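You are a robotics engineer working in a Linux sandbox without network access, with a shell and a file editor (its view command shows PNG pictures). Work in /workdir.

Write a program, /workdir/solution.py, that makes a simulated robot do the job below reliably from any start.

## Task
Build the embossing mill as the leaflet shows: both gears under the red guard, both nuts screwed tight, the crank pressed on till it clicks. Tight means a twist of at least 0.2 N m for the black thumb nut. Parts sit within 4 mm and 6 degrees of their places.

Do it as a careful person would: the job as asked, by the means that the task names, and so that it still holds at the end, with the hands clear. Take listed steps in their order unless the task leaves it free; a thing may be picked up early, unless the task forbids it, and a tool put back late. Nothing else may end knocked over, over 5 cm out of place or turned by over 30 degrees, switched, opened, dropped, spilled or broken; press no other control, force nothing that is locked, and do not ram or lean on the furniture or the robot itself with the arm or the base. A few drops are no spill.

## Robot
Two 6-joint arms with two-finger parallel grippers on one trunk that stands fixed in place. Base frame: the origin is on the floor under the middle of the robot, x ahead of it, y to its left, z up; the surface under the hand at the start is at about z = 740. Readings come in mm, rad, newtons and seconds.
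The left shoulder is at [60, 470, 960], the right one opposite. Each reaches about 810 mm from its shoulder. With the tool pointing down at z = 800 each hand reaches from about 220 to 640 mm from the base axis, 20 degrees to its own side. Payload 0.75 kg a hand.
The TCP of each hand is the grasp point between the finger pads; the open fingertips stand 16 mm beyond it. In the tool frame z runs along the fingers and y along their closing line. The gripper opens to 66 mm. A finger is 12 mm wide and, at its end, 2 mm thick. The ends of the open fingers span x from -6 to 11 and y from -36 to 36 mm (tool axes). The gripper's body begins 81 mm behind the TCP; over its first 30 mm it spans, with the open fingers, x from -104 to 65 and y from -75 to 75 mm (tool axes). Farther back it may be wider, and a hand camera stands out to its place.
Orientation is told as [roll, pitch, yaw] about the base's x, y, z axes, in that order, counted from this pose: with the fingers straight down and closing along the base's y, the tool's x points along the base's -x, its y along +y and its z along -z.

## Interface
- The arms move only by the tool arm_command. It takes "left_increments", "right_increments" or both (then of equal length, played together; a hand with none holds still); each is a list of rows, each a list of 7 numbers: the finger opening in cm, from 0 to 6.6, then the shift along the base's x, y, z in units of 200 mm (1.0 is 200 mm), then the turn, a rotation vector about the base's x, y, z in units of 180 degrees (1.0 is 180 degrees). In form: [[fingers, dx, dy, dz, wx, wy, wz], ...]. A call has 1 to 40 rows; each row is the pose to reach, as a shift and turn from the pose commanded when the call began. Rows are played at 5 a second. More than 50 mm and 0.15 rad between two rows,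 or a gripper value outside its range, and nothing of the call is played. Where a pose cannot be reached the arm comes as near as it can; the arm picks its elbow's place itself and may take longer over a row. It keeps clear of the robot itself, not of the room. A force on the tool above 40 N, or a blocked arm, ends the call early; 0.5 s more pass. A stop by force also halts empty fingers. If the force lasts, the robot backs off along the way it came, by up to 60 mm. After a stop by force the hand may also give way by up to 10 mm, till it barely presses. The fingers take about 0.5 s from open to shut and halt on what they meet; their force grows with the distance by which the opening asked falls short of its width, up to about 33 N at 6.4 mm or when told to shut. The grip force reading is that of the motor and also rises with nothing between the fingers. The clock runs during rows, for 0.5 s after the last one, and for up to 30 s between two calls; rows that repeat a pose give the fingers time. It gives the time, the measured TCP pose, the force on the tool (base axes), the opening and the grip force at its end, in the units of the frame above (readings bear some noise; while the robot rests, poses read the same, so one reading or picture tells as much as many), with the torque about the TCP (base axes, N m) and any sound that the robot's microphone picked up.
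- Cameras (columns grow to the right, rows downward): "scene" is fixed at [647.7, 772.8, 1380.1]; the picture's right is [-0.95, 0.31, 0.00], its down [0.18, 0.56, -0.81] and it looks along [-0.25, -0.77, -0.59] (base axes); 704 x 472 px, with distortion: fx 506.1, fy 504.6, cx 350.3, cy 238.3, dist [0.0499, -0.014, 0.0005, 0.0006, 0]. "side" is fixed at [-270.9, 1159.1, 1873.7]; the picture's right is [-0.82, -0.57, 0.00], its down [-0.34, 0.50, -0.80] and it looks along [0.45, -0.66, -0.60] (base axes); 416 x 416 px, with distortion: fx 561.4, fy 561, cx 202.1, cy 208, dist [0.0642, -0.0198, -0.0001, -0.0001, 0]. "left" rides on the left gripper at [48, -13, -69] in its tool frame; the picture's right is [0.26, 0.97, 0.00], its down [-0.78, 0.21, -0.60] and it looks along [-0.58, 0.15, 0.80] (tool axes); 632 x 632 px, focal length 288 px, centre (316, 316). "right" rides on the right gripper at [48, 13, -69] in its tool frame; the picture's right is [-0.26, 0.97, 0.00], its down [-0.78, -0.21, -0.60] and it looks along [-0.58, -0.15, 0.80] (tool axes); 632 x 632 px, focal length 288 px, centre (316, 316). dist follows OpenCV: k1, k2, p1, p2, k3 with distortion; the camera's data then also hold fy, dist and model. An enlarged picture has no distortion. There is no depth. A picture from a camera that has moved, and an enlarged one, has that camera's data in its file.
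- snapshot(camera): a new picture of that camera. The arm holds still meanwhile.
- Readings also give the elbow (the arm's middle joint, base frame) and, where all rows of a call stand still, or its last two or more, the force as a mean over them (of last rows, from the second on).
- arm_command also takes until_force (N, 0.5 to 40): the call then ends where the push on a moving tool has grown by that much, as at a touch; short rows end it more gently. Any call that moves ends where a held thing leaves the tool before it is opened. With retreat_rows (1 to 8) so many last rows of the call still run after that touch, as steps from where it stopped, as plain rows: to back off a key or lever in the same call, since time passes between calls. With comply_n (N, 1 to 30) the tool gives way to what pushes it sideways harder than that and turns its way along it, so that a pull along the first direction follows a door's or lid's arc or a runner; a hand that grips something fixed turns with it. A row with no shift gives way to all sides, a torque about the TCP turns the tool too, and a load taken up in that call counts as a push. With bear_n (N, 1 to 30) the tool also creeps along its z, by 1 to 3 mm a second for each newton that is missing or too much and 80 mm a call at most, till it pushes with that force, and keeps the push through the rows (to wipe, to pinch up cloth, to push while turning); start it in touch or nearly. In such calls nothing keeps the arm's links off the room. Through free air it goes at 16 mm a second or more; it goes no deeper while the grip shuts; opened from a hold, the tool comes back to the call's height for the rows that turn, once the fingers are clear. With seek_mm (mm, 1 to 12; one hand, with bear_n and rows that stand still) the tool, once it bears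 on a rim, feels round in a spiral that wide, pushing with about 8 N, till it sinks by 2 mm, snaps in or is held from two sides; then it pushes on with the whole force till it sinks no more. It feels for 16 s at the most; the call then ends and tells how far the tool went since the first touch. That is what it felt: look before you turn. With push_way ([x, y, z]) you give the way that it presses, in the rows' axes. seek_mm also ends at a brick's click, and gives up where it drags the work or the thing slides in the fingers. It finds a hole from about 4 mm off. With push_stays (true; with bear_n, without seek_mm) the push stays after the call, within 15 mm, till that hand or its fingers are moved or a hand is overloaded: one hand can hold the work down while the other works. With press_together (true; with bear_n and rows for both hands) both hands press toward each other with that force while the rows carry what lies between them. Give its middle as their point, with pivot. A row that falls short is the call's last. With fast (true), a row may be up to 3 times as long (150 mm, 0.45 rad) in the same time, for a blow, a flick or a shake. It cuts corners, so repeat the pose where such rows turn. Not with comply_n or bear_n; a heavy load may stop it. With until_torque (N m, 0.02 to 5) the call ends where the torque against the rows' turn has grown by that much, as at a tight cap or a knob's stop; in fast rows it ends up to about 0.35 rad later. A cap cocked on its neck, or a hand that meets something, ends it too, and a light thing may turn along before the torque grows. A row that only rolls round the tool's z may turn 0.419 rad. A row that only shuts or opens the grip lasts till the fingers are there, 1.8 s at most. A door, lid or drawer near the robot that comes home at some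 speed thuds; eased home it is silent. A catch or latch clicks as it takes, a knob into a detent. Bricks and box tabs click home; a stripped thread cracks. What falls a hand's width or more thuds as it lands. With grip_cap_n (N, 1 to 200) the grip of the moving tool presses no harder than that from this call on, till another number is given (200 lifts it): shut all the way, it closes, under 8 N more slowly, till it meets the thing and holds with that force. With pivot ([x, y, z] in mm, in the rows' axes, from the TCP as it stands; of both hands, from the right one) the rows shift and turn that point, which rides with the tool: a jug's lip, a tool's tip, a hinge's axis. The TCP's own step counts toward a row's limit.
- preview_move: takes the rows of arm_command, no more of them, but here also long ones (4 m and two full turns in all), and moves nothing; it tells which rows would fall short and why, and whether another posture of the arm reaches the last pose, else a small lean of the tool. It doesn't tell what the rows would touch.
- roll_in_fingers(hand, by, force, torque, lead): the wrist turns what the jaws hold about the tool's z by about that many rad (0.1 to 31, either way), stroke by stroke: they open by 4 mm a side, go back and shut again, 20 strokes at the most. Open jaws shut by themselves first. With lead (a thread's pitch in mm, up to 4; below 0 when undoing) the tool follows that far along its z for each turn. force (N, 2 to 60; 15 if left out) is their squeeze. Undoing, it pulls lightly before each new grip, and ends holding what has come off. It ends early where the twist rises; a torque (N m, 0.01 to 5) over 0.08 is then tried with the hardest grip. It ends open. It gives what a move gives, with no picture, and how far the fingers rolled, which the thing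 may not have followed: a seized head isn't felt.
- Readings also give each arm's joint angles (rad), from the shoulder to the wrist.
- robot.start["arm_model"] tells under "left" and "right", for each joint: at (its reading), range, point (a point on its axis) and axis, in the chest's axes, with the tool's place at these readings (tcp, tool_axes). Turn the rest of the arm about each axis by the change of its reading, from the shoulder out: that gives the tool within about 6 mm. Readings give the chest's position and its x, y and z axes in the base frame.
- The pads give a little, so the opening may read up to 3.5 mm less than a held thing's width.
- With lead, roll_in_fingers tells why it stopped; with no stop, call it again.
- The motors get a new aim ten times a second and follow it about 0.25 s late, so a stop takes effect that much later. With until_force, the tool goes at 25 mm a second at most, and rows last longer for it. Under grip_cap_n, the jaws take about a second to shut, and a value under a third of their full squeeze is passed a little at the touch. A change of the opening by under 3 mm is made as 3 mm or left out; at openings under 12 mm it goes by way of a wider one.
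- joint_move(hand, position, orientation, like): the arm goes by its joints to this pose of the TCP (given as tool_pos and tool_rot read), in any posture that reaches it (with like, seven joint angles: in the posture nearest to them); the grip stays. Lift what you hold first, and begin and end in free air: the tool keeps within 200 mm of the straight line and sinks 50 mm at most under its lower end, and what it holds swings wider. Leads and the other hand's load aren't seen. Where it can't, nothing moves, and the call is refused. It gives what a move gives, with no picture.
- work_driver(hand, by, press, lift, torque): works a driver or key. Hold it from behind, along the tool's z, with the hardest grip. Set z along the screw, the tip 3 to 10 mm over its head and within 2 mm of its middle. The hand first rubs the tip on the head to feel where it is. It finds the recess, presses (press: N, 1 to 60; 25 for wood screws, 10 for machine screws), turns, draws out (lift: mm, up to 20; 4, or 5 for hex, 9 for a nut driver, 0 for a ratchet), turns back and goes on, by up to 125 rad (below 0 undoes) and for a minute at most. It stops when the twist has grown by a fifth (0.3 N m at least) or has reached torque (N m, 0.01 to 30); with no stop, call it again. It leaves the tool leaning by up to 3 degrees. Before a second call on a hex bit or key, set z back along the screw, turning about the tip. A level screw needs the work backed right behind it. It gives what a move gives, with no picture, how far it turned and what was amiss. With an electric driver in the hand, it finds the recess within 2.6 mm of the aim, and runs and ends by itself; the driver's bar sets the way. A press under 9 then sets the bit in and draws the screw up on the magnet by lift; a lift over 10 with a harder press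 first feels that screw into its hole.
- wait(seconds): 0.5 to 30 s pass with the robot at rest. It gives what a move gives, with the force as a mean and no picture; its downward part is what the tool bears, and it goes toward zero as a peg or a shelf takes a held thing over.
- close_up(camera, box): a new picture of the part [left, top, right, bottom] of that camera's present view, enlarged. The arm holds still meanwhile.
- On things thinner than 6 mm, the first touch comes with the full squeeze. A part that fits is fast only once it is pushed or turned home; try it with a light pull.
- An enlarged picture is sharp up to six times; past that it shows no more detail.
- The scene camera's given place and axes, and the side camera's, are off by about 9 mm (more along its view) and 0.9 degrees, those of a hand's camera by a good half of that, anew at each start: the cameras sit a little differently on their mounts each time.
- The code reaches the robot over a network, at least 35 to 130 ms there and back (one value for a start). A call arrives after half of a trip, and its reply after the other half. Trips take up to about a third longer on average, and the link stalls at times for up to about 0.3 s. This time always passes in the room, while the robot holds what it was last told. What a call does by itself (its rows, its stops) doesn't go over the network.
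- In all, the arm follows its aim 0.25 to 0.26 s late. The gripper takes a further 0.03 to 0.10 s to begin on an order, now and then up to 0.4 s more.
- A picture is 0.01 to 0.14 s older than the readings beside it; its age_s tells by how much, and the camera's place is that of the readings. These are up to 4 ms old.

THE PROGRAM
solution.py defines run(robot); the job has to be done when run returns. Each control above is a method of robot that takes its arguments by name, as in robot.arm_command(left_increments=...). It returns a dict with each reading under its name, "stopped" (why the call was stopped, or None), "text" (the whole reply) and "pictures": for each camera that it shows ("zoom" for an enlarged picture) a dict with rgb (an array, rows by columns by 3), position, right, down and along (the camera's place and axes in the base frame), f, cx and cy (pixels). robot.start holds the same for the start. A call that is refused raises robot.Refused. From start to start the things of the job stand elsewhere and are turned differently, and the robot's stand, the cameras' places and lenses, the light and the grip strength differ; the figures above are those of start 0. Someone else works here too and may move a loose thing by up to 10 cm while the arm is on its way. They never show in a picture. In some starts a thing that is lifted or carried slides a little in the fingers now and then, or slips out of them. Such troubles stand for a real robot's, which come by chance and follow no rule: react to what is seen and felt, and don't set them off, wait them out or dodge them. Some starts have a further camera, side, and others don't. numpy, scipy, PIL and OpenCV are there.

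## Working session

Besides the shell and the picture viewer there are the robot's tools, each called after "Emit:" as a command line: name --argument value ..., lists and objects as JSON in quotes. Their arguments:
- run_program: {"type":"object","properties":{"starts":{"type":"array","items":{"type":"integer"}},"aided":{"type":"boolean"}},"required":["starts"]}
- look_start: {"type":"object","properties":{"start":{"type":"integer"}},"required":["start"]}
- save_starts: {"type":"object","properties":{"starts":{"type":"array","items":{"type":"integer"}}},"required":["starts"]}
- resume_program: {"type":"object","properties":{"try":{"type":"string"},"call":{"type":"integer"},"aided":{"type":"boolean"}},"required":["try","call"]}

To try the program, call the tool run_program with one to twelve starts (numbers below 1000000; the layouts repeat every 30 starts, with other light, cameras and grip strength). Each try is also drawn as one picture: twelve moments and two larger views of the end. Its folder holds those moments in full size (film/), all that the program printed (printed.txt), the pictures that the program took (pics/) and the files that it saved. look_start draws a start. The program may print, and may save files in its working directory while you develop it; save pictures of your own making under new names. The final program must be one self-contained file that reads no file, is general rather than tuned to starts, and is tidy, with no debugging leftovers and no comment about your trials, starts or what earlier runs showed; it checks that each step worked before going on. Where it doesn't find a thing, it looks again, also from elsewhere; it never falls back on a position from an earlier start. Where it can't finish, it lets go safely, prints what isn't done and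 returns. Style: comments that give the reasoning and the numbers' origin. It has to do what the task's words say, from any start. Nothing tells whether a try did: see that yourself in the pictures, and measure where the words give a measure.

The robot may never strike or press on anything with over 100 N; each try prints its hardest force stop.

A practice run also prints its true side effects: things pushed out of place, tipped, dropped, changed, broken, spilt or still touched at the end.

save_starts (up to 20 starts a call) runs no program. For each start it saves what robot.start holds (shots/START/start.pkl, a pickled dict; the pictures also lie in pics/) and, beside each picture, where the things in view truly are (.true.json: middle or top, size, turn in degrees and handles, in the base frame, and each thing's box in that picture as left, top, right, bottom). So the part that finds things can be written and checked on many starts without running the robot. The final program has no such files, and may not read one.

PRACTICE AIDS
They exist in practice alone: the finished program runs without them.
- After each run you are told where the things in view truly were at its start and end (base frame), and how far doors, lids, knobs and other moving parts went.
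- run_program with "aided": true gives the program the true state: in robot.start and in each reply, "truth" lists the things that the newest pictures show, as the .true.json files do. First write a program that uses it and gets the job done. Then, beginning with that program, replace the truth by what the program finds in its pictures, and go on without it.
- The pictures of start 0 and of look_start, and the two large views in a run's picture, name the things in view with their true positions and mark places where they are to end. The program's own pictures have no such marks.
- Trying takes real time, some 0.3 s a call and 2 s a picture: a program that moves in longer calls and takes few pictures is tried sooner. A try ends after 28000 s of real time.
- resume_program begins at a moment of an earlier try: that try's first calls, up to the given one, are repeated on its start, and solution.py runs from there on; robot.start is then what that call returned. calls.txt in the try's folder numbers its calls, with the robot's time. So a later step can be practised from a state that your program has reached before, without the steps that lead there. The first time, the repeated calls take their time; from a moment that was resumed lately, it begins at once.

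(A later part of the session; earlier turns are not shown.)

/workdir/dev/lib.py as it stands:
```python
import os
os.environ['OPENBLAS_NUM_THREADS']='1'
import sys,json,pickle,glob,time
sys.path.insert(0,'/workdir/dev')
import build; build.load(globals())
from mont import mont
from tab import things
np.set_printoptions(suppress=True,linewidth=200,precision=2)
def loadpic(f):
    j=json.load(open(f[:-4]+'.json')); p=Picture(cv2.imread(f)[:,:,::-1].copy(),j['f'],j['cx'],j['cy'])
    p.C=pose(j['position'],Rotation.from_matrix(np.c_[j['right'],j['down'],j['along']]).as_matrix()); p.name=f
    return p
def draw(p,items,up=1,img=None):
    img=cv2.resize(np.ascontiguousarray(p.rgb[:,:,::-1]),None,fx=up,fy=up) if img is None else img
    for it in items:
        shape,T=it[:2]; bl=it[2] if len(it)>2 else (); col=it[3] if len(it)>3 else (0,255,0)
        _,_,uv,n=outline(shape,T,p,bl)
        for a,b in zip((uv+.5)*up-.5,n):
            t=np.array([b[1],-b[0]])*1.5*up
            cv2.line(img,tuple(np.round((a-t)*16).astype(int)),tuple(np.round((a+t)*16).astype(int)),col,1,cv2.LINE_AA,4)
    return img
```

```bash
cd /workdir; cat src/e_arm.py src/g_kinds.py
```

```text
# ----------------------------------------------------------------------------------------
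# One arm: its linkage, what its readings get wrong, and its moves.
# ----------------------------------------------------------------------------------------

REAL_JOINTS = [0, 1, 3, 4, 5, 6]            # the third of the seven readings is a fixed joint
UPPER_ARM = np.array([59.5, 0, 300.0])      # link lengths as in robot.start["arm_model"]
FOREARM, HAND_LENGTH = 300.0, 199.8
DOWN = np.diag([-1.0, 1.0, -1.0])           # the tool's axes at roll, pitch and yaw 0


class Linkage:
    def __init__(self, name, start):
        model = start['arm_model'][name]
        self.sign = -1 if name == 'left' else 1
        self.shoulder = np.add(start['chest position'], model['point'][1]).round()
        self.low, self.high = np.array(model['range'])[REAL_JOINTS].T

    def frames(self, q):
        """The tool's pose, with each joint's axis and a point on it."""
        s = self.sign
        R1 = rot_z(s * q[0])
        R2 = R1 @ rot_y(q[1])
        R3 = R2 @ rot_y(q[2])
        R4 = R3 @ rot_z(s * q[3])
        R6 = R4 @ rot_y(q[4]) @ rot_z(s * q[5])
        elbow = self.shoulder + R2 @ UPPER_ARM
        wrist = elbow + FOREARM * R3[:, 2]
        axes = np.array([s * UP, R1[:, 1], R1[:, 1], s * R3[:, 2], R4[:, 1], s * R6[:, 2]])
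        points = np.array([self.shoulder, self.shoulder, elbow, wrist, wrist, wrist])
        return pose(wrist + HAND_LENGTH * R6[:, 2], R6), axes, points

    def forward(self, q):
        return self.frames(q)[0]

    def inverse(self, T):
        """Joint angles (elbow up) for one pose or a stack of them; nan where it is too far."""
        R, w = T[..., :3, :3], T[..., :3, 3] - HAND_LENGTH * T[..., :3, 2] - self.shoulder
        upper, offset = norm(UPPER_ARM), np.arctan2(UPPER_ARM[0], UPPER_ARM[2])
        cosine = ((w * w).sum(-1) - upper ** 2 - FOREARM ** 2) / (2 * upper * FOREARM)
        bend = np.arccos(np.where(abs(cosine) <= 1, cosine, np.nan))
        heading = np.arctan2(w[..., 1], w[..., 0])
        lift = (np.arctan2(np.hypot(w[..., 0], w[..., 1]), w[..., 2]) - offset
                - np.arctan2(FOREARM * np.sin(bend), upper + FOREARM * np.cos(bend)))
        pitch = lift + bend + offset
        c, s = np.cos(heading), np.sin(heading)
        forearm = np.stack([np.stack([c * np.cos(pitch), s * np.cos(pitch), -np.sin(pitch)], -1),
                            np.stack([-s, c, 0 * c], -1),
                            np.stack([c * np.sin(pitch), s * np.sin(pitch), np.cos(pitch)], -1)], -2)
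        M = forearm @ R
        return np.stack([self.sign * heading, lift, bend + offset, self.sign * np.arctan2(M[..., 1, 2], M[..., 0, 2]),
                         np.arccos(M[..., 2, 2].clip(-1, 1)), self.sign * np.arctan2(M[..., 2, 1], -M[..., 2, 0])], -1)


# The joints' springiness (N m per rad), from how far the tool gives under known pushes.
STIFFNESS = np.array([170.0, 300.0, 500.0, 100.0, 300.0, 30.0])
# What the readings get wrong, as standard deviations over many pictures of a standing thing:
# six joint zeros (rad), the shoulder's place (mm) and its lean about x and y (rad).
READING_ERRORS = np.array([0.015, 0.007, 0.007, 0.065, 0.04, 0.035, 8, 8, 2, 0.006, 0.006])
ENCODER_NOISE = 0.0006          # rad: 4096 counts a turn, read to three decimals
ROW_MM, ROW_RAD = 46.0, 0.14    # just under the limits between two rows


def camera_pose(data):
    return pose(data['position'], Rotation.from_matrix(np.c_[data['right'], data['down'], data['along']]).as_matrix())


class Setback(Exception):
    """A step did not work out; the job looks again and plans anew."""


class Arm(Linkage):
    def __init__(self, robot, name):
        super().__init__(name, robot.start)
        self.robot, self.name = robot, name
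        self.errors = np.zeros(11)
        self.held = self.hold = None    # the thing in the fingers, and its pose in the tool's frame
        self.resistance = np.zeros(3)   # N, a force on the tool that the next move has to overcome
        self.hold_score = 0.0           # how well that pose fitted the last picture of it
        self.opening, self.squeeze = FULL_GAP, 200      # what is asked of the fingers
        self.trim = np.zeros(6)         # what the model of the joints' lag has missed of late
        self.clicks = 0                 # how often a catch was heard while this arm moved
        self.stalls = 0                 # how often it was stopped while it pulled the base
        self.read(robot.start)
        self.aim = self.q - self.lag(self.q, 0)
        self.adrift = False             # since a stop, the command is only known to some millimetres
        self.pictures = 0
        self.mount = self.told_mount = inv(self.forward(self.q)) @ camera_pose(robot.start['pictures'][name])

    def read(self, reply):
        self.q = np.array(reply[self.name + '_joint angles'])[REAL_JOINTS]
        self.gap = reply[self.name + '_finger_gap']
        self.force = np.array(reply[self.name + '_wrist_force'])
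        self.twist = reply[self.name + '_wrist_torque'][2]
        self.clicks += any('heard' in line and ('snap' in line or 'click' in line) for line in reply['text'].splitlines())
        return reply

    def read_picture(self, data):
        """A picture comes without joint readings, but its camera's told place gives them away.
        Where the robot reckons that camera to sit on the hand is averaged over all pictures."""
        told = camera_pose(data)
        self.pictures += 1
        self.told_mount = nudge(self.told_mount, change(self.told_mount, inv(self.forward(self.q)) @ told) / self.pictures)
        self.q = self.q + wrap(self.inverse(told @ inv(self.told_mount)) - self.q)

    # --- where the hand truly is ---

    def footing(self, errors):
        R = rot_x(errors[9]) @ rot_y(errors[10])
        return pose(self.shoulder + errors[6:9] - R @ self.shoulder, R)

    def tool(self, q=None, errors=None):
        """The tool's true pose at these joint readings."""
        errors = self.errors if errors is None else errors
        return self.footing(errors) @ self.forward((self.q if q is None else q) + errors[:6])

    def solve(self, T):
        """The joint readings at which the tool truly has this pose (or these poses)."""
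        q = self.inverse(inv(self.footing(self.errors)) @ T) - self.errors[:6]
        q[..., 5] = wrap(q[..., 5])
        return q

    # --- moving ---

    def lag(self, q, way):
        """Reading minus command for joints at rest after moving `way` (-1 to 1 for each).

        The numbers are fitted to free moves: a sag with the weight on each joint, and a band
        of friction that the joint has to be pulled across whenever it turns round.
        """
        T, axes, points = self.frames(q)
        elbow, wrist = points[2], points[3]
        masses = ((0.8, 0.35 * self.shoulder + 0.65 * elbow, 1), (0.73, 0.475 * elbow + 0.525 * wrist, 2),
                  (0.715, apply(T, (-7, 0, -117)), 5))
        own = sum(np.cross(at - points, -9.81e-3 * kg * UP) * (np.arange(6) <= last)[:, None] for kg, at, last in masses)
        own = (own * axes).sum(1)
        load = self.resistance - UP * (self.held.kind.weight if self.held else 0.0)
        held = (np.cross(T[:3, 3] - points, load / 1000) * axes).sum(1)
        sag = np.array([0, 2.75 + 3.3 * own[1], 6, 13 * own[3], 0, 0]) / 1000 + held / STIFFNESS
        band = np.array([2.7, 10.0 + 1.8 * (own[1] + held[1]), 6.5, 2.5, 4.2, 3.0]) / 1000
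        return sag - band * way + self.trim

    def play(self, aims, **options):
        """Sends joint commands as rows. Gives the reason of a stop, or None."""
        for first in range(0, len(aims), 40):
            start = self.forward(self.aim)
            steps = [change(start, self.forward(aim)) for aim in aims[first:first + 40]]
            rows = [[self.opening / 10, *(d[:3] / 200), *(d[3:] / np.pi)] for d in steps]
            reply = self.read(self.robot.arm_command(**{self.name + '_increments': rows}, **options))
            self.aim = aims[first:first + 40][-1]
            if reply['stopped']:
                self.aim, self.adrift = self.q.copy(), True
                return reply['stopped']
        return None

    def row_size(self, a, b):
        """How many rows it takes at the least from one joint command to the next."""
        d = change(self.forward(a), self.forward(b))
        return max(norm(d[:3]) / ROW_MM, norm(d[3:]) / ROW_RAD, abs(b - a).max() / 0.2)

    def follow(self, path, hold=2, fast=False, ease=1, **options):
        """Goes through these joint readings, a row for each (`ease` rows for the first), leading
        each joint by its lag."""
        if np.isnan(path).any():
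            raise Setback('out of reach')
        aims, at, way = [], self.q, np.zeros(6)
        for q in path:
            moves = abs(q - at) > 0.001
            way, at = np.where(moves, np.sign(q - at), way), np.where(moves, q, at)
            aim = (q - self.lag(q, way)).clip(self.low + 0.02, self.high - 0.02)
            before = aims[-1] if aims else self.aim
            size = sum(self.row_size(before + (aim - before) * t, before + (aim - before) * (t + 0.5)) for t in (0, 0.5))
            n = int(size / (3 if fast else 1) * 1.05) + (1 if aims else ease)
            aims += [before + (aim - before) * (k + 1) / n for k in range(n)]
        # A joint left at the edge of its band would creep on, so the command ends in the middle.
        aims += [aims[-1]] * hold + [(path[-1] - self.lag(path[-1], 0)).clip(self.low + 0.02, self.high - 0.02)]
        return self.play(aims, fast=fast, **options)

    def retrim(self, q):
        """After a move through free air to `q`. A third of the miss is bias, the rest is chance."""
        if not self.adrift:
            self.trim = (self.trim + (self.q - q) / 3).clip(-0.02, 0.02)

    def swing(self, goals, fast=False):
        """Goes by the joints through these readings, easing in and out."""
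        stops = [self.q] + list(goals)
        knots = np.r_[0, np.cumsum([sum(self.row_size(a + (b - a) * t, a + (b - a) * (t + 0.25)) for t in np.arange(4) / 4)
                                    for a, b in zip(stops, stops[1:])])]
        n = int(knots[-1] / (2.2 if fast else 0.8)) + 2
        t = np.arange(1, n + 1) / n
        along = knots[-1] * (t - 0.04 * np.sin(2 * np.pi * t))
        return self.follow(np.array([np.interp(along, knots, column) for column in np.transpose(stops)]).T, fast=fast)

    def line(self, T, step_mm=15.0, start=None):
        """Joint readings along the straight line to pose T."""
        start = self.tool() if start is None else start
        d = change(start, T)
        n = int(max(norm(d[:3]) / step_mm, norm(d[3:]) / 0.1)) + 1
        path = self.solve(np.array([nudge(start, d * (k + 1) / n) for k in range(n)]))
        path[:, 5] = self.q[5] + np.cumsum(wrap(np.diff(np.r_[self.q[5], path[:, 5]])))
        return path

    def settle(self, T, mm, tries=2):
        """Goes straight to T, and steps again till the readings are that near. Gives the miss."""
        for _ in range(tries):
            path = self.line(T)
            stopped = self.follow(path)
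            miss = change(self.tool(), T)
            if norm(miss[:3]) < 8:
                self.retrim(path[-1])
            note('settle', miss[:3], miss[3:] / DEG, (self.q - self.solve(T)) * 1000, stopped or '')
            if stopped or (norm(miss[:3]) < mm and norm(miss[3:]) < 0.01 * mm):
                break
        return miss

    def grip(self, opening, newtons=200):
        """Opens or shuts the fingers; 200 N stands for their full squeeze."""
        options = {} if newtons == self.squeeze else {'grip_cap_n': newtons}
        self.opening, self.squeeze = opening, newtons
        return self.play([self.aim] * 2, **options)

    def rest(self):
        """Sets the command anew to where the arm is: stops and feeling moves leave it unknown."""
        self.jump(self.q - self.lag(self.q, 0))

    def jump(self, aim):
        """Lets the robot go by its own path to a joint command."""
        self.aim, self.adrift, T = aim, False, self.forward(aim)
        angles = Rotation.from_matrix(T[:3, :3] @ DOWN).as_euler('xyz')
        self.read(self.robot.joint_move(hand=self.name, position=list(T[:3, 3]), orientation=list(angles),
                                        like=list(np.insert(self.aim, 2, 0))))
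# ----------------------------------------------------------------------------------------
# How each kind of part can be gripped, how it can lie, and where it belongs.
# ----------------------------------------------------------------------------------------

X, Y = np.eye(3)[:2]
FINGER_SKIN = {side: shape.skin for side, shape in FINGERS.items()}
PALM_SKIN = PALM.skin[np.unique(np.floor(PALM.skin / 11), axis=0, return_index=True)[1]]
# The room that each point of the hand is to keep: none at the tips, 6 mm from the palm on.
HAND_SLACK = (0.06 * (TIP_Z - np.vstack([FINGER_SKIN[1], FINGER_SKIN[-1], PALM_SKIN])[:, 2]) - 1).clip(0, 6)


def hand_points(gap):
    return np.vstack([FINGER_SKIN[1] + Y * gap / 2, FINGER_SKIN[-1] - Y * gap / 2, PALM_SKIN])


def pinches(line, point, width, depth, cost=0.0, low=False, tip_x=TIP_X, sides=32):
    """Grips that close along `line` on `point`, the tips `depth` beyond it, from every side.

    On a `low` part, slanting grips go less deep, for a corner of the tips then hangs lower.
    """
    first = unit(np.cross(line, Y if abs(line[1]) < 1e-6 else X if abs(line[0]) < 1e-6 else UP))
    grips = []
    for k in range(sides):
        along = rot_exp(line * 2 * np.pi * k / sides) @ first
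        tips = point + along * (depth - 5 * low * abs(np.sin(4 * np.pi * k / sides)))
        for y in (line, -line):
            R = np.c_[np.cross(y, along), y, along]
            grips.append((pose(tips - R @ (tip_x, 0, TIP_Z), R), width, cost))
    return grips


def across(axis, point, width, depth, lean, count):
    """Grips across a round body, leaning along its axis by `lean` degrees at the most."""
    lines = [rot_exp(axis * np.pi * k / count) @ Y for k in range(count)]
    return [grip for line in lines for grip in pinches(line, point, width, depth)
            if abs(grip[0][:3, 2] @ axis) <= np.sin(lean * DEG)]


def spins(axis, count):
    return [rot_exp(axis * 2 * np.pi * k / count) for k in range(count)]


def leaning(axis, side, degrees):
    """The way down in the frame of a part that has toppled about `axis`."""
    return rot_exp(axis * side * degrees * DEG) @ -UP


class Kind:
    """grips: tool poses in the part's frame; turns: those that leave it looking the same;
    rests: the ways down in which it can lie; stands: those in which it can be put down."""

    def __init__(self, name, weight, grips, turns, rests, stands):
        self.name, self.shape, self.weight = name, SHAPES[name], weight
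        self.turns, self.rests, self.stands = turns, rests, stands
        self.leans = (0, 18, 36) if self.shape.radius < 30 else (0, 12)
        # The scores of a fit that is believable, and of one that can be trusted by itself.
        # Shiny round parts show their edges less well than the others.
        self.least, self.clear = (0.35, 0.43) if name in ('steel', 'brass', 'crank') else (0.42, 0.55)
        grips = [(G, width, cost) for G, width, cost in grips
                 if self.shape.distance(apply(G, hand_points(width + 4))).min() > 0.8]
        self.grips = np.array([G for G, _, _ in grips])
        self.widths = np.array([width for _, width, _ in grips])
        self.costs = np.array([cost for _, _, cost in grips])

    def apart(self, A, B):
        """How far any corner moves from one pose to the other, turns that don't show left out."""
        corners = apply(A, self.shape.corners)
        return min(np.linalg.norm(apply(B @ pose(R=R), self.shape.corners) - corners, axis=1).max() for R in self.turns)

    def angle(self, A, B):
        """The turn from one pose to the other; for a round part, that of its axis."""
        R = A[:3, :3].T @ B[:3, :3]
        if len(self.turns) > 4:
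            axis = unit(rot_log(self.turns[1]))
            return np.arccos(np.clip(axis @ R @ axis, -1, 1))
        return min(norm(rot_log(R @ turn)) for turn in self.turns)

    def resting(self, down, heading=0.0, at=(0, 0, 0)):
        """Its pose when it lies on a level face at `at`, with the middle over that point."""
        other = X if abs(down[0]) < 0.7 else Y
        x = unit(other - down * (other @ down))
        R = rot_z(heading) @ np.array([x, np.cross(x, down), -down])
        offset = -R @ self.shape.middle
        offset[2] = (self.shape.corners @ down).max()
        return pose(offset + at, R)


def bearing(name, weight, heights, turns, rests):
    """Held by the flanges' faces for fitting; in other ways only to be fetched or turned over."""
    grips = [g for z in heights for g in pinches(X, UP * z, 20.8, 1.0, low=name == 'bronze')]
    grips += [g for z in heights[:1] for g in pinches(Y, UP * z, 30.0, 5.0, 0.5, low=True)]
    grips += [g for y in (-10, 10) for g in pinches(UP, Y * y, 2 * SHAPES[name].high[2], 3.0, 0.8, low=True)]
    return Kind(name, weight, grips, turns, rests, rests)


def roller(name, weight, balance):
    return Kind(name, weight, across(X, X * balance, 30.0, 7.0, 35, 12), spins(X, 24), [-UP], [])


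def guard():
    grips = [g for z, cost in ((88, 0.0), (78, 0.3)) for g in pinches(Y, np.array([-2.0, 0, z]), 50.0, 3.0, cost)]
    grips += [g for z, cost in ((52, 0.3), (30, 0.5), (12, 0.7)) for g in pinches(Y, np.array([-2.0, 0, z]), 50.0, 3.0, cost)]
    grips += [g for y in (-19, 19) for z in (60, 80) for g in pinches(X, np.array([0.0, y, z]), 18.8, 3.0, 0.5)]
    return Kind('guard', 0.4, grips, [np.eye(3)], [-UP, -X, X, Y, UP], [-UP, -X, X])


def feed_table():
    grips = [g for y, cost in ((0, 0.0), (-10, 0.1), (10, 0.1), (-16, 0.3), (16, 0.3))
             for g in pinches(X, np.array([0, y, 56.4]), 58.0, 4.5, cost)]
    grips += [g for x in (0, -12, 12) for g in pinches(Y, np.array([x, 0, 56.4]), 44.0, 4.5, 0.1)]
    grips += pinches(Y, UP * 35, 13.5, 3.0, 0.2) + pinches(X, UP * 35, 23.3, 3.0, 0.2)
    grips += [g for x, y in ((-21, 0), (21, 0), (0, -15), (0, 15), (-21, -14), (21, -14), (-21, 14), (21, 14))
              for g in pinches(UP, np.array([x, y, 56.4]), 7.2, 3.0, 0.4)]
    # Toppled, it lies on an edge of its top and the end of its stem.
    lying = [leaning(axis, side, degrees) for side in (1, -1) for axis, degrees in ((X, 73.9), (Y, 71.8))]
    return Kind('table', 1.0, grips, spins(UP, 2), [-UP, *lying[:2], UP], [-UP, *lying])


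def nut():
    """Its axis is kept on the tool's, so that the wrist can turn it."""
    grips = [g for k in range(6) for g in pinches(rot_z(k * np.pi / 6) @ Y, UP * 0, 25.6, 2.5, low=True)]
    return Kind('nut', 0.2, grips, spins(UP, 12), [-UP, UP, X], [-UP, X])


KINDS = {kind.name: kind for kind in (
    Kind('base', 0.0, [g for x in (-POST_X, POST_X) for g in pinches(Y, np.array([x, 0, 42]), 47.8, 0.0)]
         + [g for x in (-POST_X, POST_X) for y in (-17.7, 17.7) for g in pinches(X, np.array([x, y, 30]), 13.4, 0.0, 0.3)],
         [np.eye(3)], [-UP], []),
    bearing('bronze', 0.5, (-3.0,), spins(UP, 2), [-UP, X, Y, UP]),
    bearing('spacer', 0.2, (5.5, -5.5), spins(UP, 2) + [rot_x(np.pi), rot_y(np.pi)], [-UP, X, Y]),
    bearing('white', 0.1, (2.0,), spins(UP, 2), [-UP, X, Y, UP]),
    roller('steel', 4.0, -6.0),
    roller('brass', 4.0, -4.0),
    Kind('plate', 1.0, [g for x in (0, -15, 15, -28, 28) for depth in (4.0, 2.0)
                        for g in pinches(Y, X * x, 50.0, depth, (x / 30) ** 2 + 0.2 * (4 - depth), low=depth < 4)],
         spins(UP, 2), [-UP], [-UP]),
    nut(), guard(), feed_table(),
    Kind('crank', 0.6, across(X, X * 7.0, 20.0, 6.0, 35, 12), spins(X, 24), [Y, -Y], [Y, -Y]),
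)}


class Seat:
    """A part's place in the mill. It goes in against `way`, and can first touch `rise` out,
    where it has to be lined up within `play`.

    It is let go `early` where the fingers would otherwise meet the roller below. A part with a
    `foot` (half its size along x and y) stands in a socket, and is brought in from outside.
    A part that has to be made fast can sit anywhere within its `run` along that way.
    """

    def __init__(self, kind, position, rise, play=1.0, way=UP, early=0.0, foot=None, run=(0, 0)):
        self.kind, self.T = KINDS[kind], pose(position)
        self.rise, self.play, self.way, self.early, self.foot, self.run = rise, play, way, early, foot, run
        self.outward = unit(np.multiply(position, (1, 1, 0))) * (foot is not None)
        self.outset = way * (rise + 25) + 30 * self.outward
        self.sides = [np.cross(UP, self.outward) * s for s in (1, -1)]
        self.thing, self.done = None, False

    def leaning(self, side, share=1.0, inward=0.0, height=0.0):
        """The move from the seat that leans the part onto an outer corner of its foot, by this
        `share` of the full lean, with that corner so far within and above the socket's own."""
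        foot = np.r_[self.foot, 0]
        corner = self.T[:3, 3] + foot * (self.outward + side)
        # Beyond 13 degrees the foot would be wider than the socket.
        turn = sum(np.cross(UP, way) * min(2 / abs(foot @ way), 13 * DEG) * part
                   for way, part in ((self.outward, share), (side, share ** 2)))
        within = inward * self.outward + max(inward, 1.5 * inward) * side       # the long side has more room
        return pose(corner + UP * (self.rise + height) - within, rot_exp(turn)) @ pose(-corner)


def leaflet():
    """The leaflet's steps 2 to 11. The heights are the slot's floor plus the bearings below."""
    ends = (POST_X, -POST_X)
    steel, brass = SLOT_FLOOR + 14, SLOT_FLOOR + 45
    plate = POST_TOP + 8
    return ([Seat('bronze', (x, 0, steel - 7), POST_TOP - SLOT_FLOOR) for x in ends]
            + [Seat('steel', (0, 0, steel), POST_TOP - steel + 6)]
            + [Seat('spacer', (x, 0, steel + 15.5), POST_TOP - steel) for x in ends]
            + [Seat('brass', (0, 0, brass), POST_TOP - brass + 6)]
            + [Seat('white', (x, 0, brass + 9), POST_TOP - brass, early=7.0) for x in ends]
            + [Seat('plate', (0, 0, POST_TOP + 4), STUD_TOP - POST_TOP)]
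            + [Seat('nut', (x, np.sign(x) * STUD_Y, plate + 7), STUD_TOP - plate, 0.7, run=(0, 8)) for x in ends]
            + [Seat('guard', (-66.35, 0, SOCKET_FLOOR), DECK_Z - SOCKET_FLOOR, foot=(9.4, 25.0))]
            + [Seat('table', (0, y, SOCKET_FLOOR), DECK_Z - SOCKET_FLOOR, foot=(11.6, 6.75))
               for y in (49.95, -49.95)]
            + [Seat('crank', (61, 0, brass), 12.0, 0.6, way=X, run=(-8, 4))])
```

```bash
cd /workdir; cat src/h_room.py src/i_planning.py src/k_shoving.py
```

```text
# ----------------------------------------------------------------------------------------
# The room: where things are, and how the hands keep clear of them.
# ----------------------------------------------------------------------------------------

STAND_X, STAND_Z = 175.0, 845.0     # the robot's own stand juts out over the table this far
BACK_X, WALL_Y = 820.0, -600.0      # beyond these stand the leaflet's top and the walls
SHELF = (390.0, 535.0, 1125.0)      # the near upper corner of the shelf unit left of the table
MAT_Z, HOLDER_Z = TABLE_Z + 8, TABLE_Z + 22
STAND = Shape([box((40, STAND_X), (-250, 250), (TABLE_Z, STAND_Z))], (), 100.0)
FAR = 20.0                          # clearances above this are all the same to us


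class Thing:
    """A part or a fixture; `cov` is how well its pose is known."""

    def __init__(self, shape, T, kind=None, cov=None):
        self.shape, self.T, self.kind, self.cov = shape, T, kind, cov
        self.fitted = None          # its pose in the mill's frame, once it is in the mill
        self.origin = T             # where it was last picked up
        self.lost = False           # it was not seen where it should be
        self.failed = []            # the hand's turns in grips of it that came to nothing

    def centre(self):
        return apply(self.T, self.shape.middle)

    def corners(self):
        return apply(self.T, self.shape.corners)


def furniture_clearance(P):
    x, y, z = P[..., 0], P[..., 1], P[..., 2]
    return np.minimum.reduce([z - TABLE_Z, BACK_X - x, y - WALL_Y, np.maximum(x - STAND_X, z - STAND_Z),
                              np.maximum.reduce([SHELF[0] - x, SHELF[1] - y, z - SHELF[2]])])


def on_table(points, things):
    """Which points are well within the table, whose left end lies about 200 mm beyond the mats."""
    y = np.vstack([thing.corners() for thing in things if not thing.kind] + [STAND.corners])[:, 1]
    return (points[..., 1] < y.max() + 130) & (points[..., 1] > y.min())


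def clearance(points, slack, things):
    """The least room between these points (less each one's slack) and the things or furniture."""
    least = min((furniture_clearance(points) - slack).min(), FAR)
    low, high = points.min(0) - FAR, points.max(0) + FAR
    for thing in things:
        centre, shape = thing.centre(), thing.shape
        if norm(centre - centre.clip(low, high)) < shape.radius:
            P = apply(inv(thing.T), points)
            near = (np.maximum(shape.low - P, P - shape.high).max(1) < least + slack)
            if near.any():
                least = min(least, (shape.distance(P[near]) - slack[near]).min())
    return float(least)


def hand_clearance(T, gap, things):
    return clearance(apply(T, hand_points(gap)), HAND_SLACK, things)


def arm_clearance(arm, q, things):
    """Of the hand, the forearm (35 mm thick each way) and what the hand holds."""
    T = arm.tool(q)
    elbow, wrist = arm.frames(q)[2][2:4]
    points = [apply(T, hand_points(arm.gap)), np.linspace(elbow, wrist, 12)]
    if arm.held:
        points.append(apply(T @ arm.hold, arm.held.shape.skin))
    slack = np.r_[HAND_SLACK, [35.0] * 12, np.zeros(len(points[-1]) if arm.held else 0)]
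    return clearance(np.vstack(points), slack, [thing for thing in things if thing is not arm.held])


def raised(q, angle):
    """The shoulder lifts the hand, and the wrist keeps it level as far as its range goes."""
    return q + np.array([0, -angle, 0, 0, min(angle * np.cos(q[3]), max(2.05 - q[4], 0)), 0])


def route(arm, goal, things):
    """Joint readings to go through on the way to `goal`: the lowest way that keeps clear."""
    ends = [arm_clearance(arm, q, things) for q in (arm.q, goal)]
    ways = []
    for first, last in ((0, 0), (0.1, 0.1), (0.2, 0.2), (0.35, 0.35), (0.5, 0.5)):
        top = max(arm.tool(raised(q, a))[2, 3] for q, a in ((arm.q, first), (goal, last)))
        # Both ends go up to the same height, about 450 mm for each radian of the shoulder.
        stops = [raised(q, max(a, (top - arm.tool(q)[2, 3]) / 450 * (a > 0))) for q, a in ((arm.q, first), (goal, last))]
        stops = [arm.q, goal] if first == 0 else [arm.q, *stops, goal]
        short = 0.0
        for a, b in zip(stops, stops[1:]):
            for t in np.linspace(0, 1, int(4 * arm.row_size(a, b)) + 2)[1:]:
                q = a + (b - a) * t
                near = [end + 12 * arm.row_size(q, e) - 1 for end, e in zip(ends, (arm.q, goal))]
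                short = max(short, min(FAR - 2, *near) - arm_clearance(arm, q, things))
        if short <= 0:
            return stops[1:]
        ways.append((short, stops[1:]))
    short, stops = min(ways, key=lambda way: way[0])
    note('   NARROW', short, ends)
    if short > FAR - 4:
        raise Setback('there is no clear way')
    return stops


CELL, CORNER, CELLS = 2.0, np.array([100.0, -650.0]), (400, 650)     # a grid over the table
GROUND_POINTS = np.insert(np.indices(CELLS).transpose(1, 2, 0) * CELL + CORNER, 2, MAT_Z, 2)


def ground_mask(groups):
    """The cells within the outline of any of these groups of points, seen from above."""
    mask = np.zeros(CELLS, np.uint8)
    for points in groups:
        cells = ((points[:, 1::-1] - CORNER[::-1]) / CELL).round().astype(np.int32)
        cv2.fillConvexPoly(mask, cv2.convexHull(cells), 1)
    return mask > 0


def at_cells(grid, points):
    cells = ((points[..., :2] - CORNER) / CELL).round().astype(int).clip(0, np.array(CELLS) - 1)
    return grid[cells[..., 0], cells[..., 1]]


class Ground:
    """How far each point of the table is from the nearest of these things."""

    def __init__(self, things):
        free = ~ground_mask(thing.corners() for thing in things)
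        self.distances = cv2.distanceTransform(free.astype(np.uint8), cv2.DIST_L2, 5) * CELL

    def room(self, points):
        return at_cells(self.distances, points)
# ----------------------------------------------------------------------------------------
# Choosing grips. A part goes straight to its seat if one grip serves at both ends; if not, it
# is put down on the way, nearer or turned over, and gripped anew. Costs are in units of risk,
# weighed by judgement: one more grip counts 2.
# ----------------------------------------------------------------------------------------

REGRIP = 2.0
BACK_OFF = 30.0         # the last stretch before a grip is straight along the fingers
HAND_HULL = np.vstack([FINGERS[side].corners + Y * side * 20 for side in (1, -1)] + [PALM.corners])


def strain(arm, tools):
    """The cost of working with the tool at these poses; infinite where it cannot."""
    costs = np.full(tools.shape[:-2], np.inf)
    steep = np.argwhere(-tools[..., 2, 2] > np.cos(58 * DEG))
    for first in range(0, len(steep), 4000):        # in lots, to spare memory
        index = tuple(steep[first:first + 4000].T)
        T = tools[index]
        q = np.nan_to_num(arm.solve(T))
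        tilt = np.arccos(-T[:, 2, 2].clip(-1, 1))
        # Near full stretch the elbow (bent 1.15 rad at 540 mm, 0.45 at 600) hardly steers the hand.
        cost = 6 * (1.15 - q[:, 2]).clip(0, None) ** 2 + 1.2 * tilt ** 2 + 0.1 * q[:, 3] ** 2 + 0.01 * q[:, 5] ** 2
        # Far out and low down it is the shoulder's stop that limits the reach, so it is used in full.
        cost += 12 * (q[:, 1] - arm.high[1] + 0.12).clip(0, None)
        fine = (((q > arm.low + 0.1) & (q < arm.high - (0.1, 0.02, 0.1, 0.1, 0.1, 0.1))).all(1)
                & (q[:, 2] > 0.42) & (q[:, 2] < 2.6) & (q[:, 4] > 0.25) & (abs(q[:, 3]) < 1.7))
        hull = HAND_HULL @ np.swapaxes(T[fine, :3, :3], 1, 2) + T[fine, None, :3, 3]
        fine[fine] = furniture_clearance(hull).min(1, initial=FAR) > 0
        costs[index] = np.where(fine, cost, np.inf)
    return costs


def backed(T, mm):
    return shifted(T, -mm * T[:3, 2])


def by_the_tips(point, R, tip_x=TIP_X):
    """The tool's pose that has the fingertips at this point."""
    return pose(point, R) @ pose((-tip_x, 0, -TIP_Z))


def lifted(T, d):
    T = T.copy()
    T[..., :3, 3] += d
    return T


def lifting(arm, tools):
    """The strain of taking a thing up, or putting it down, at these poses."""
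    return np.maximum(strain(arm, tools), strain(arm, lifted(tools, UP * 40)))


def crowding(room):
    """The cost of passing things by so little; the hand's place is good to about 1.5 mm."""
    return np.inf if room < 0.5 else 0.12 * max(4.5 - room, 0) ** 2


def best_opening(T, width, things):
    """(cost, opening) for coming in to a grip: wide is surer, unless it is crowded."""
    options = []
    for spare, cost in ((14, 0.0), (7, 0.4)):
        gap = min(width + spare, FULL_GAP)
        room = hand_clearance(T, gap, things)
        for back in (12, BACK_OFF) if room > 0.5 else ():
            room = min(room, hand_clearance(shifted(T, -back * T[:3, 2]), gap, things))
        options.append((cost + crowding(room), gap))
        if options[0][0] < 0.4:
            break
    return min(options)


def grounded(thing, things):
    """Its pose, lifted out of the mat or table into which the readings' errors may have sunk it."""
    corners = thing.corners()
    sunk = -clearance(corners, np.zeros(len(corners)), [other for other in things if not other.kind])
    return shifted(thing.T, UP * np.clip(sunk, 0, 5))


def pick_costs(arm, thing, things):
    kind = thing.kind
    tools = grounded(thing, things) @ kind.grips
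    costs = lifting(arm, tools) + kind.costs
    costs[np.isinf(strain(arm, lifted(tools, -BACK_OFF * tools[:, :3, 2])))] = np.inf
    for g in np.flatnonzero(costs < np.inf):
        costs[g] += best_opening(tools[g], kind.widths[g], things)[0]
    for R in thing.failed:
        costs += 1.0 * np.exp(8 * ((tools[:, :3, :3] * R).sum((1, 2)) - 3))      # halved at 17 degrees from it
    return costs


def seat_costs(arm, seat, base, things):
    """For each grip the least cost of fitting the part, and the part's pose in the mill for it."""
    kind = seat.kind
    goals = np.array([seat.T @ pose(R=R) for R in kind.turns])
    out = base[:3, :3] @ seat.way
    tools = lifted((base @ goals)[:, None] @ kind.grips, out * seat.early)
    costs = 1.5 * np.maximum(strain(arm, tools), strain(arm, lifted(tools, base[:3, :3] @ seat.outset - out * seat.early)))
    if kind.name == 'nut':
        costs[tools[..., 2, 2] > -0.999] = np.inf
        costs += 0.3 * (np.nan_to_num(arm.solve(tools))[..., 5] * arm.sign + 1).clip(0, None)     # room for a first stroke
    if seat.foot:
        # From outside, the camera sees down the part's side, and so where its foot is.
        sight = unit(apply_each(tools, arm.mount[:3, 3]) - (base @ seat.T)[:3, 3])
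        costs += 3 * (0.45 - sight @ base[:3, :3] @ seat.outward).clip(0, None)
        leaned = [(base @ seat.leaning(side, height=5) @ goals)[:, None] @ kind.grips for side in seat.sides]
        costs += 0.3 * np.minimum(strain(arm, leaned[0]), strain(arm, leaned[1]))
    known = {}
    for s, g in np.argwhere(costs < np.inf):
        key = tuple(tools[s, g].round(2).ravel())
        if key not in known:
            known[key] = crowding(hand_clearance(tools[s, g], kind.widths[g] + 5, things) + 1)
        costs[s, g] += known[key] + kind.costs[g]
    return costs.min(0), goals[costs.argmin(0)]


def lying_places(kind, spots):
    return [kind.resting(down, k * np.pi / 8, (*spot, TABLE_Z)) for spot in spots for down in kind.stands for k in range(16)]


def free_spots(arms, things, radius):
    """Bare places on the table for a part: a few for each arm, and one that both can reach."""
    ground = Ground(things)
    grid = np.stack(np.meshgrid(np.arange(270, 560, 10.0), np.arange(-450, 451, 10.0)), -1).reshape(-1, 2)
    room = ground.room(grid) * on_table(grid, things)
    grid, room = grid[room > radius + 12], room[room > radius + 12]
    reach = [np.linalg.norm(grid - arm.shoulder[:2], axis=1) for arm in arms]
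    spots = []
    for miss, count in [(abs(r - 400) / 4, 4) for r in reach] + [(np.maximum(*reach), 1)]:
        merit = np.minimum(room, 110) - miss
        for _ in range(count if len(grid) else 0):
            spots.append(grid[merit.argmax()])
            merit = np.where(np.linalg.norm(grid - spots[-1], axis=1) < 70, -np.inf, merit)
    return spots


class Step:
    """Which arm takes the part by which grip, and the pose to bring it to."""

    def __init__(self, cost, arm, grip, goal, final):
        self.cost, self.arm, self.grip, self.goal, self.final = cost, arm, grip, goal, final


def plan(arms, thing, seat, base, things, keep_free=()):
    """The first step of the cheapest way to its seat (without one: to a free spot), or None."""
    kind, others = thing.kind, [other for other in things if other is not thing]
    picks = np.array([pick_costs(arm, thing, others) for arm in arms])
    best = None
    if seat:
        ends, goals = map(np.array, zip(*[seat_costs(arm, seat, base, others) for arm in arms]))
        a, g = np.unravel_index((picks + ends).argmin(), picks.shape)
        best = Step(picks[a, g] + ends[a, g], arms[a], g, goals[a, g], True)
    places = lying_places(kind, free_spots(arms, others + list(keep_free), kind.shape.radius))
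    if places and not (best and best.cost < REGRIP + 0.5):
        lots = np.reshape(places, (-1, 16, 1, 4, 4))
        stages = np.array([np.vstack([lifting(arm, lot @ kind.grips) for lot in lots]) for arm in arms]) + kind.costs
        checked = np.zeros(stages.shape, bool)
        for _ in range(300):
            # Backward from the seat: the cost of all that is left once the part lies at each place.
            left, chains = ends if seat else np.zeros_like(picks), []
            for _ in range(3 if seat else 1):
                onward = stages + left[:, None]
                lying = onward.min((0, 2)) + REGRIP
                chains.append((onward, stages + lying[:, None]))
                left = chains[-1][1].min(1)
            totals = np.array([picks + down.min(1) for _, down in chains])
            k, a, g = np.unravel_index(totals.argmin(), totals.shape)
            if not totals[k, a, g] < (best.cost if best else np.inf):
                break
            step = Step(totals[k, a, g], arms[a], g, places[chains[k][1][a, :, g].argmin()], False)
            used = []
            for onward, down in chains[k::-1]:
                p = down[a, :, g].argmin()
                used.append((a, p, g))
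                a, g = np.unravel_index(onward[:, p].argmin(), picks.shape)
                used.append((a, p, g))
            # Room for the hand takes long to work out, so only the grips of this series get it.
            hoped = step.cost
            for a, p, g in {index for index in used if not checked[index]}:
                extra = best_opening(places[p] @ kind.grips[g], kind.widths[g], others)[0]
                checked[a, p, g] = True
                stages[a, p, g] += extra
                step.cost += extra
            best = step if not best or step.cost < best.cost else best
            if best.cost < hoped + 0.4:
                break
    return best if best and best.cost < np.inf else None
# ----------------------------------------------------------------------------------------
# A part may lie so that no grip reaches it. The shut fingertips can still bear on its top, from
# any side, and shove it nearer: they grip better than the table does. Their push far outweighs
# the part, so the friction centres right under them, and it follows them without turning.
# ----------------------------------------------------------------------------------------

SHOVE_N = 8.0


class Shove:
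    """The tool's pose as it bears on the part, and its move from there."""

    def __init__(self, cost, arm, start, move):
        self.cost, self.arm, self.start, self.move = cost, arm, start, move

    def meets(self, thing, other):
        """Whether the hand or the shoved thing would come nearer to the other than to the table."""
        points = np.vstack([apply(self.start, hand_points(0)), apply(thing.T, thing.shape.skin) + 6 * UP])
        points = np.vstack([points + self.move * t for t in (0, 0.5, 1)])
        return clearance(points, np.zeros(len(points)), [other]) < clearance(points, np.zeros(len(points)), [])


def bearing_points(thing):
    """A few points of its top that lie 8 mm, or else 4, within a face that is about level."""
    low, high = thing.corners().min(0) - 4, thing.corners().max(0) + 4
    cells = np.mgrid[low[0]:high[0]:2, low[1]:high[1]:2, low[2]:high[2]:0.5].transpose(1, 2, 3, 0)
    inside = np.array([thing.shape.distance(apply(inv(thing.T), row.reshape(-1, 3))) < 0 for row in cells])
    tops = cells[:, :, 0].copy()
    tops[..., 2] = heights = (cells[..., 2] * inside.reshape(cells.shape[:3])).max(2)
    for mm in (8, 4):
        rise = cv2.morphologyEx(heights, cv2.MORPH_GRADIENT, np.ones((mm + 1, mm + 1)))
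        points = tops[(rise < mm + 0.6) & (heights > 0)]
        if len(points):
            outer = points[(points[:, :2] @ circle(1.0, sides=6).T).argmax(0)]
            return np.vstack([outer, points[np.linalg.norm(points - points.mean(0), axis=1).argmin()]])
    return []


def overreach(arm, tools, shifts):
    """For each shift, by how many mm the best of these poses is too far with the shoulder at its stop."""
    tools = tools[-tools[:, 2, 2] > np.cos(58 * DEG)]
    wrists = tools[:, :3, 3] - HAND_LENGTH * tools[:, :3, 2] - arm.shoulder + shifts[..., None, :]
    elbow = rot_y(arm.high[1] - 0.1) @ UPPER_ARM
    span = np.hypot(np.hypot(wrists[..., 0], wrists[..., 1]) - elbow[0], wrists[..., 2] - elbow[2])
    return span.min(-1, initial=FOREARM + 200) - FOREARM


def slides(arms, thing, things):
    """The straight moves that the part is free to make, those first that lead on to easy reach."""
    points = apply(thing.T, thing.shape.skin[::4])
    shifts = np.insert(np.indices((61, 61)).transpose(1, 2, 0) * 6.0 - 180, 2, 0, 2)
    # A mat's edge stops it, unless it lies on that mat already.
    ground = Ground([other for other in things if other.kind or (Ground([other]).room(points) == 0).mean() < 0.2])
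    crowded = np.array([(6 - ground.room(row[:, None] + points)).clip(0, None).sum(1) for row in shifts])
    distance = np.min([np.linalg.norm(thing.centre() + shifts - arm.shoulder, axis=2) for arm in arms], 0)
    free = (crowded <= crowded[30, 30] * 1.1) & (distance < distance[30, 30] + 15) & on_table(thing.centre() + shifts, things)
    short = np.min([[overreach(arm, thing.T @ thing.kind.grips, row) for row in shifts] for arm in arms], 0)
    here = best = np.where(free, short.clip(-60, None) / 6 + distance / 15, np.inf)
    for _ in range(50):         # the best that can be had from each place on, at 1 for 100 mm of way
        best = np.where(free, np.minimum(best, cv2.erode(best, np.ones((3, 3))) + 0.06), np.inf)
    moves = []
    for way in circle(1.0, sides=36):
        for cells in range(1, 24):
            at = tuple((30 + cells * way).round().astype(int))
            if not free[at]:
                break
            moves += [(best[at] + here[at] / 10, shifts[at])] if cells % 4 == 3 else []
    return [move for _, move in sorted(moves, key=lambda pair: pair[0])]


def plan_shove(arms, thing, things):
    """The most promising shove that a hand can make, or None."""
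    others, hands = [other for other in things if other is not thing], []
    for arm in arms:
        heading = np.arctan2(*(thing.centre() - arm.shoulder)[1::-1])
        turns = [rot_z(heading + side) @ rot_y(-tilt) @ rot_z(roll * np.pi / 2) @ DOWN
                 for tilt, side, roll in itertools.product((0.2, 0.5, 0.7, 0.83, 0.95), (-0.4, 0, 0.4), range(4))]
        tools = np.reshape([by_the_tips(point + (5 * abs(R[2, 0]) + abs(R[2, 1])) * UP, R)      # on their lower corner
                            for point in bearing_points(thing) for R in turns], (-1, 4, 4))
        hands += [(cost, arm, T) for cost, T in zip(lifting(arm, tools), tools)
                  if cost < np.inf and hand_clearance(shifted(T, UP * 5), 0, others + [thing]) > 3]
    hands = sorted(hands, key=lambda hand: hand[0])[:30]
    for move in slides(arms, thing, others)[:60]:
        for cost, arm, T in hands:
            if (lifting(arm, shifted(T, move)[None])[0] < cost + 1.5
                    and all(hand_clearance(shifted(T, d + UP * 4), 0, others) > 3 for d in (UP * 40, move / 3, move * 2 / 3, move))):
                return Shove(REGRIP + cost, arm, T, move)
    return None
```

```bash
cd /workdir; cat dev/x_full.py dev/lg.sh dev/ti1.py dev/off.py; for r in runs/035_*; do echo $r $(grep -c SETBACK $r/log.txt) $(tail -1 $r/calls.txt | cut -c1-30); done
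```

```text
import os,pickle,sys,time,json,traceback,resource
np.set_printoptions(suppress=True,linewidth=250,precision=1,floatmode='fixed')
START=int(os.getcwd().split('start')[-1].split('_')[0]); LOG=open('log.txt','w'); os.makedirs('fit',exist_ok=True)
class Counted:
    calls=0; clock=0
    def __init__(s,robot): s.r=robot; s.start=robot.start; s.Refused=robot.Refused
    def __getattr__(s,k):
        f=getattr(s.r,k)
        def g(**kw):
            Counted.calls+=1; r=f(**kw); Counted.last=r; Counted.clock=r.get('clock',Counted.clock)
            if k not in('snapshot','close_up'):
                t=said(r)
                if t: note('    SAID',k,t[:300])
            return r
        return g
NSHOW=[0]; SURVEYS={}
def note(*a,show=None,trace=False,survey=None):
    tag=''
    if show and show[2] is not None:
        view,shape,T=show; img=np.ascontiguousarray(view.rgb[:,:,::-1]); _,_,uv,n=outline(shape,T,view,view.fingers())
        for p,b in zip(uv,n):
            t=np.array([b[1],-b[0]])*2; cv2.line(img,tuple(np.round((p-t)*16).astype(int)),tuple(np.round((p+t)*16).astype(int)),(0,255,0),1,cv2.LINE_AA,4)
        NSHOW[0]+=1; tag=f'#{NSHOW[0]}'; cv2.imwrite(f'fit/{NSHOW[0]:03d}.jpg',img,[cv2.IMWRITE_JPEG_QUALITY,80])
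    if trace: tag=' @'+'>'.join(f.name for f in traceback.extract_tb(sys.exc_info()[2])[1:] if f.name!='<lambda>')
    if survey: tag=f'cpu {time.process_time():.0f}'
    print(f'{Counted.calls}',*[round(float(x),2) if isinstance(x,(float,np.floating)) else x for x in a],tag,file=LOG,flush=True)
def said(r): return ' | '.join(l for l in r['text'].split('\n') if l.strip() and not l.startswith(('left_','right_','chest','clock','left j','right j','stops so far'))).strip()
class Saver(pickle.Pickler):
    def persistent_id(s,o):
        if isinstance(o,Counted): return 'robot'
        if isinstance(o,Kind): return 'kind '+o.name
        if isinstance(o,Shape):
            for k,v in SHAPES.items():
                if v is o: return 'shape '+k
        if isinstance(o,type) and o.__name__ in globals() and globals()[o.__name__] is o: return 'class '+o.__name__
def checkpoint(job,name):
    Saver(open(f'ck_{Counted.calls}.pkl','wb')).dump(job); note('CHECKPOINT',name,Counted.clock,'cpu',round(time.process_time()),'MB',resource.getrusage(resource.RUSAGE_SELF).ru_maxrss//1024)
def restore(robot,path):
    class L(pickle.Unpickler):
        def persistent_load(s,p): return robot if p=='robot' else {'kind':KINDS,'shape':SHAPES,'class':globals()}[p.split()[0]][p.split()[1]]
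    Counted.calls=int(path.split('ck_')[1][:-4]); return L(open(path,'rb')).load()
_View=View.__init__; VLOG=open('views.txt','w')
def _logged(s,arm,data):
    _View(s,arm,data); print(json.dumps(dict(c=Counted.calls,arm=arm.name,q=list(s.q),gap=s.gap,f=s.f,centre=list(s.centre),errors=list(arm.errors),mount=arm.mount.tolist())),file=VLOG,flush=True)
View.__init__=_logged
_run=run
def run(robot):
    robot=Counted(robot)
    try:
        if robot.start.get('clock',1)==0:
            pickle.dump({k:v for k,v in robot.start.items()},open('start.pkl','wb')); _run(robot)
        else:
            path=json.load(open('/workdir/dev/resume.json'))[str(START)]; job=restore(robot,path)
            robot.start=pickle.load(open(os.path.dirname(path)+'/start.pkl','rb')); pickle.dump(robot.start,open('start.pkl','wb'))
            try:
                if job.busy: job.busy.rest()
                if not job.seats[0].thing: job.persist(job.slide_base,24); checkpoint(job,'dragged')
                job.assemble(); print('built')
            except Setback as e: print('Stopped',e)
            finally: job.leave()
    except Exception:
        note('EXC',traceback.format_exc()[-1200:]); print('EXC')
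    note('END',Counted.clock,'cpu',round(time.process_time()))
#!/bin/bash
# short story of runs
for r in "$@"; do echo "== $r"; grep -E "SETBACK|SAID|EXC|NARROW|SURPRISE|^[0-9]+ FIT|CLEAR|END" $r/log.txt | sed -E 's/\(the readings are from after the stop\)//; s/; the commanded pose is now the measured one//; s/ +/ /g; s/SAID arm_command//; s/stopped in row [0-9]+ //' | grep -v "torque grew" | cut -c1-150 | awk '{k=$0; sub(/^[0-9]+ /,"",k); if(k==p){n++}else{if(n)print "   x" n+1; n=0; print}; p=k} END{if(n)print "   x" n+1}'; grep CHECKPOINT $r/log.txt | awk '{printf "%s:%s@%d ",$3,$1,$4} END{print "cpu",$6,"MB",$8}'; done
import sys,re
for r in sys.argv[1:]:
    L=open(r+'/log.txt').read().split('\n'); cur=None; plan=gap=''
    for l in L:
        if ' PLAN ' in l: plan=l.split()[2]+' '+l.split()[4]+' '+l[l.rindex('['):]
        if re.match(r'\d+ gap',l): gap=l.split()[-1]
        if re.match(r'\d+ side',l): print(); print(r[-3:],l.split()[0],plan,gap,l[l.index('['):l.index(']')+1].replace('.0',''),end=': ')
        if 'TIPPED' in l:
            a=re.findall(r'-?\d+\.\d+',l); print(f'({a[0]},{a[1]},{float(a[3]):.1f})',end=' ')
        if 'STOOD' in l: print('OK',end=' ')
print()
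# offline access to a run: checkpoints and views
exec(open('/workdir/dev/lib.py').read())
def note(*a,**k): pass
class FakeRobot:
    Refused=RuntimeError
def load_ck(run,call):
    robot=FakeRobot(); robot.start=pickle.load(open(f'{run}/start.pkl','rb'))
    class L(pickle.Unpickler):
        def persistent_load(s,p): return robot if p=='robot' else {'kind':KINDS,'shape':SHAPES,'class':globals()}[p.split()[0]][p.split()[1]]
    return L(open(f'{run}/ck_{call}.pkl','rb')).load()
def cks(run): return [(int(l.split()[0]),l.split()[2]) for l in open(f'{run}/log.txt') if 'CHECKPOINT' in l]
_V={}
def views(run):
    if run not in _V:
        V=[json.loads(l) for l in open(f'{run}/views.txt')]
        files=sorted(glob.glob(f'{run}/pics/*.json'),key=lambda f:int(os.path.basename(f).split('_')[0]))
        files=[f for f in files if not os.path.basename(f).startswith('000')]; V=V[len(V)-len(files):]; out={}
        for v,f in zip(V,files): v['file']=f[:-5]+'.png'; out[v['c']]=v
        _V[run]=out
    return _V[run]
def load_view(run,job,call):
    v=views(run)[call]; arm=job.arms[v['arm']=='right']; w=View.__new__(View)
    Picture.__init__(w,cv2.imread(v['file'])[:,:,::-1].copy(),v['f'],v['centre'][0]+.5,v['centre'][1]+.5)
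    arm.errors=np.array(v['errors']); arm.mount=np.array(v['mount']); w.arm,w.gap,w.q=arm,v['gap'],np.array(v['q']); arm.q=w.q; arm.gap=w.gap
    return w
runs/035_start180 4 921 1466.4 s arm_command
runs/035_start182 0 845 1304.0 s arm_command
runs/035_start183 16 1442 2489.3 s arm_command
runs/035_start184 7 825 1380.9 s arm_command
runs/035_start188 1 989 1497.2 s arm_command
runs/035_start190 0 616 1019.3 s close_up
runs/035_start191 4 996 1605.4 s arm_command
runs/035_start192 5 1100 1654.6 s arm_command
runs/035_start200 13 510 800.7 s arm_command
runs/035_start205 3 951 1401.8 s arm_command
```

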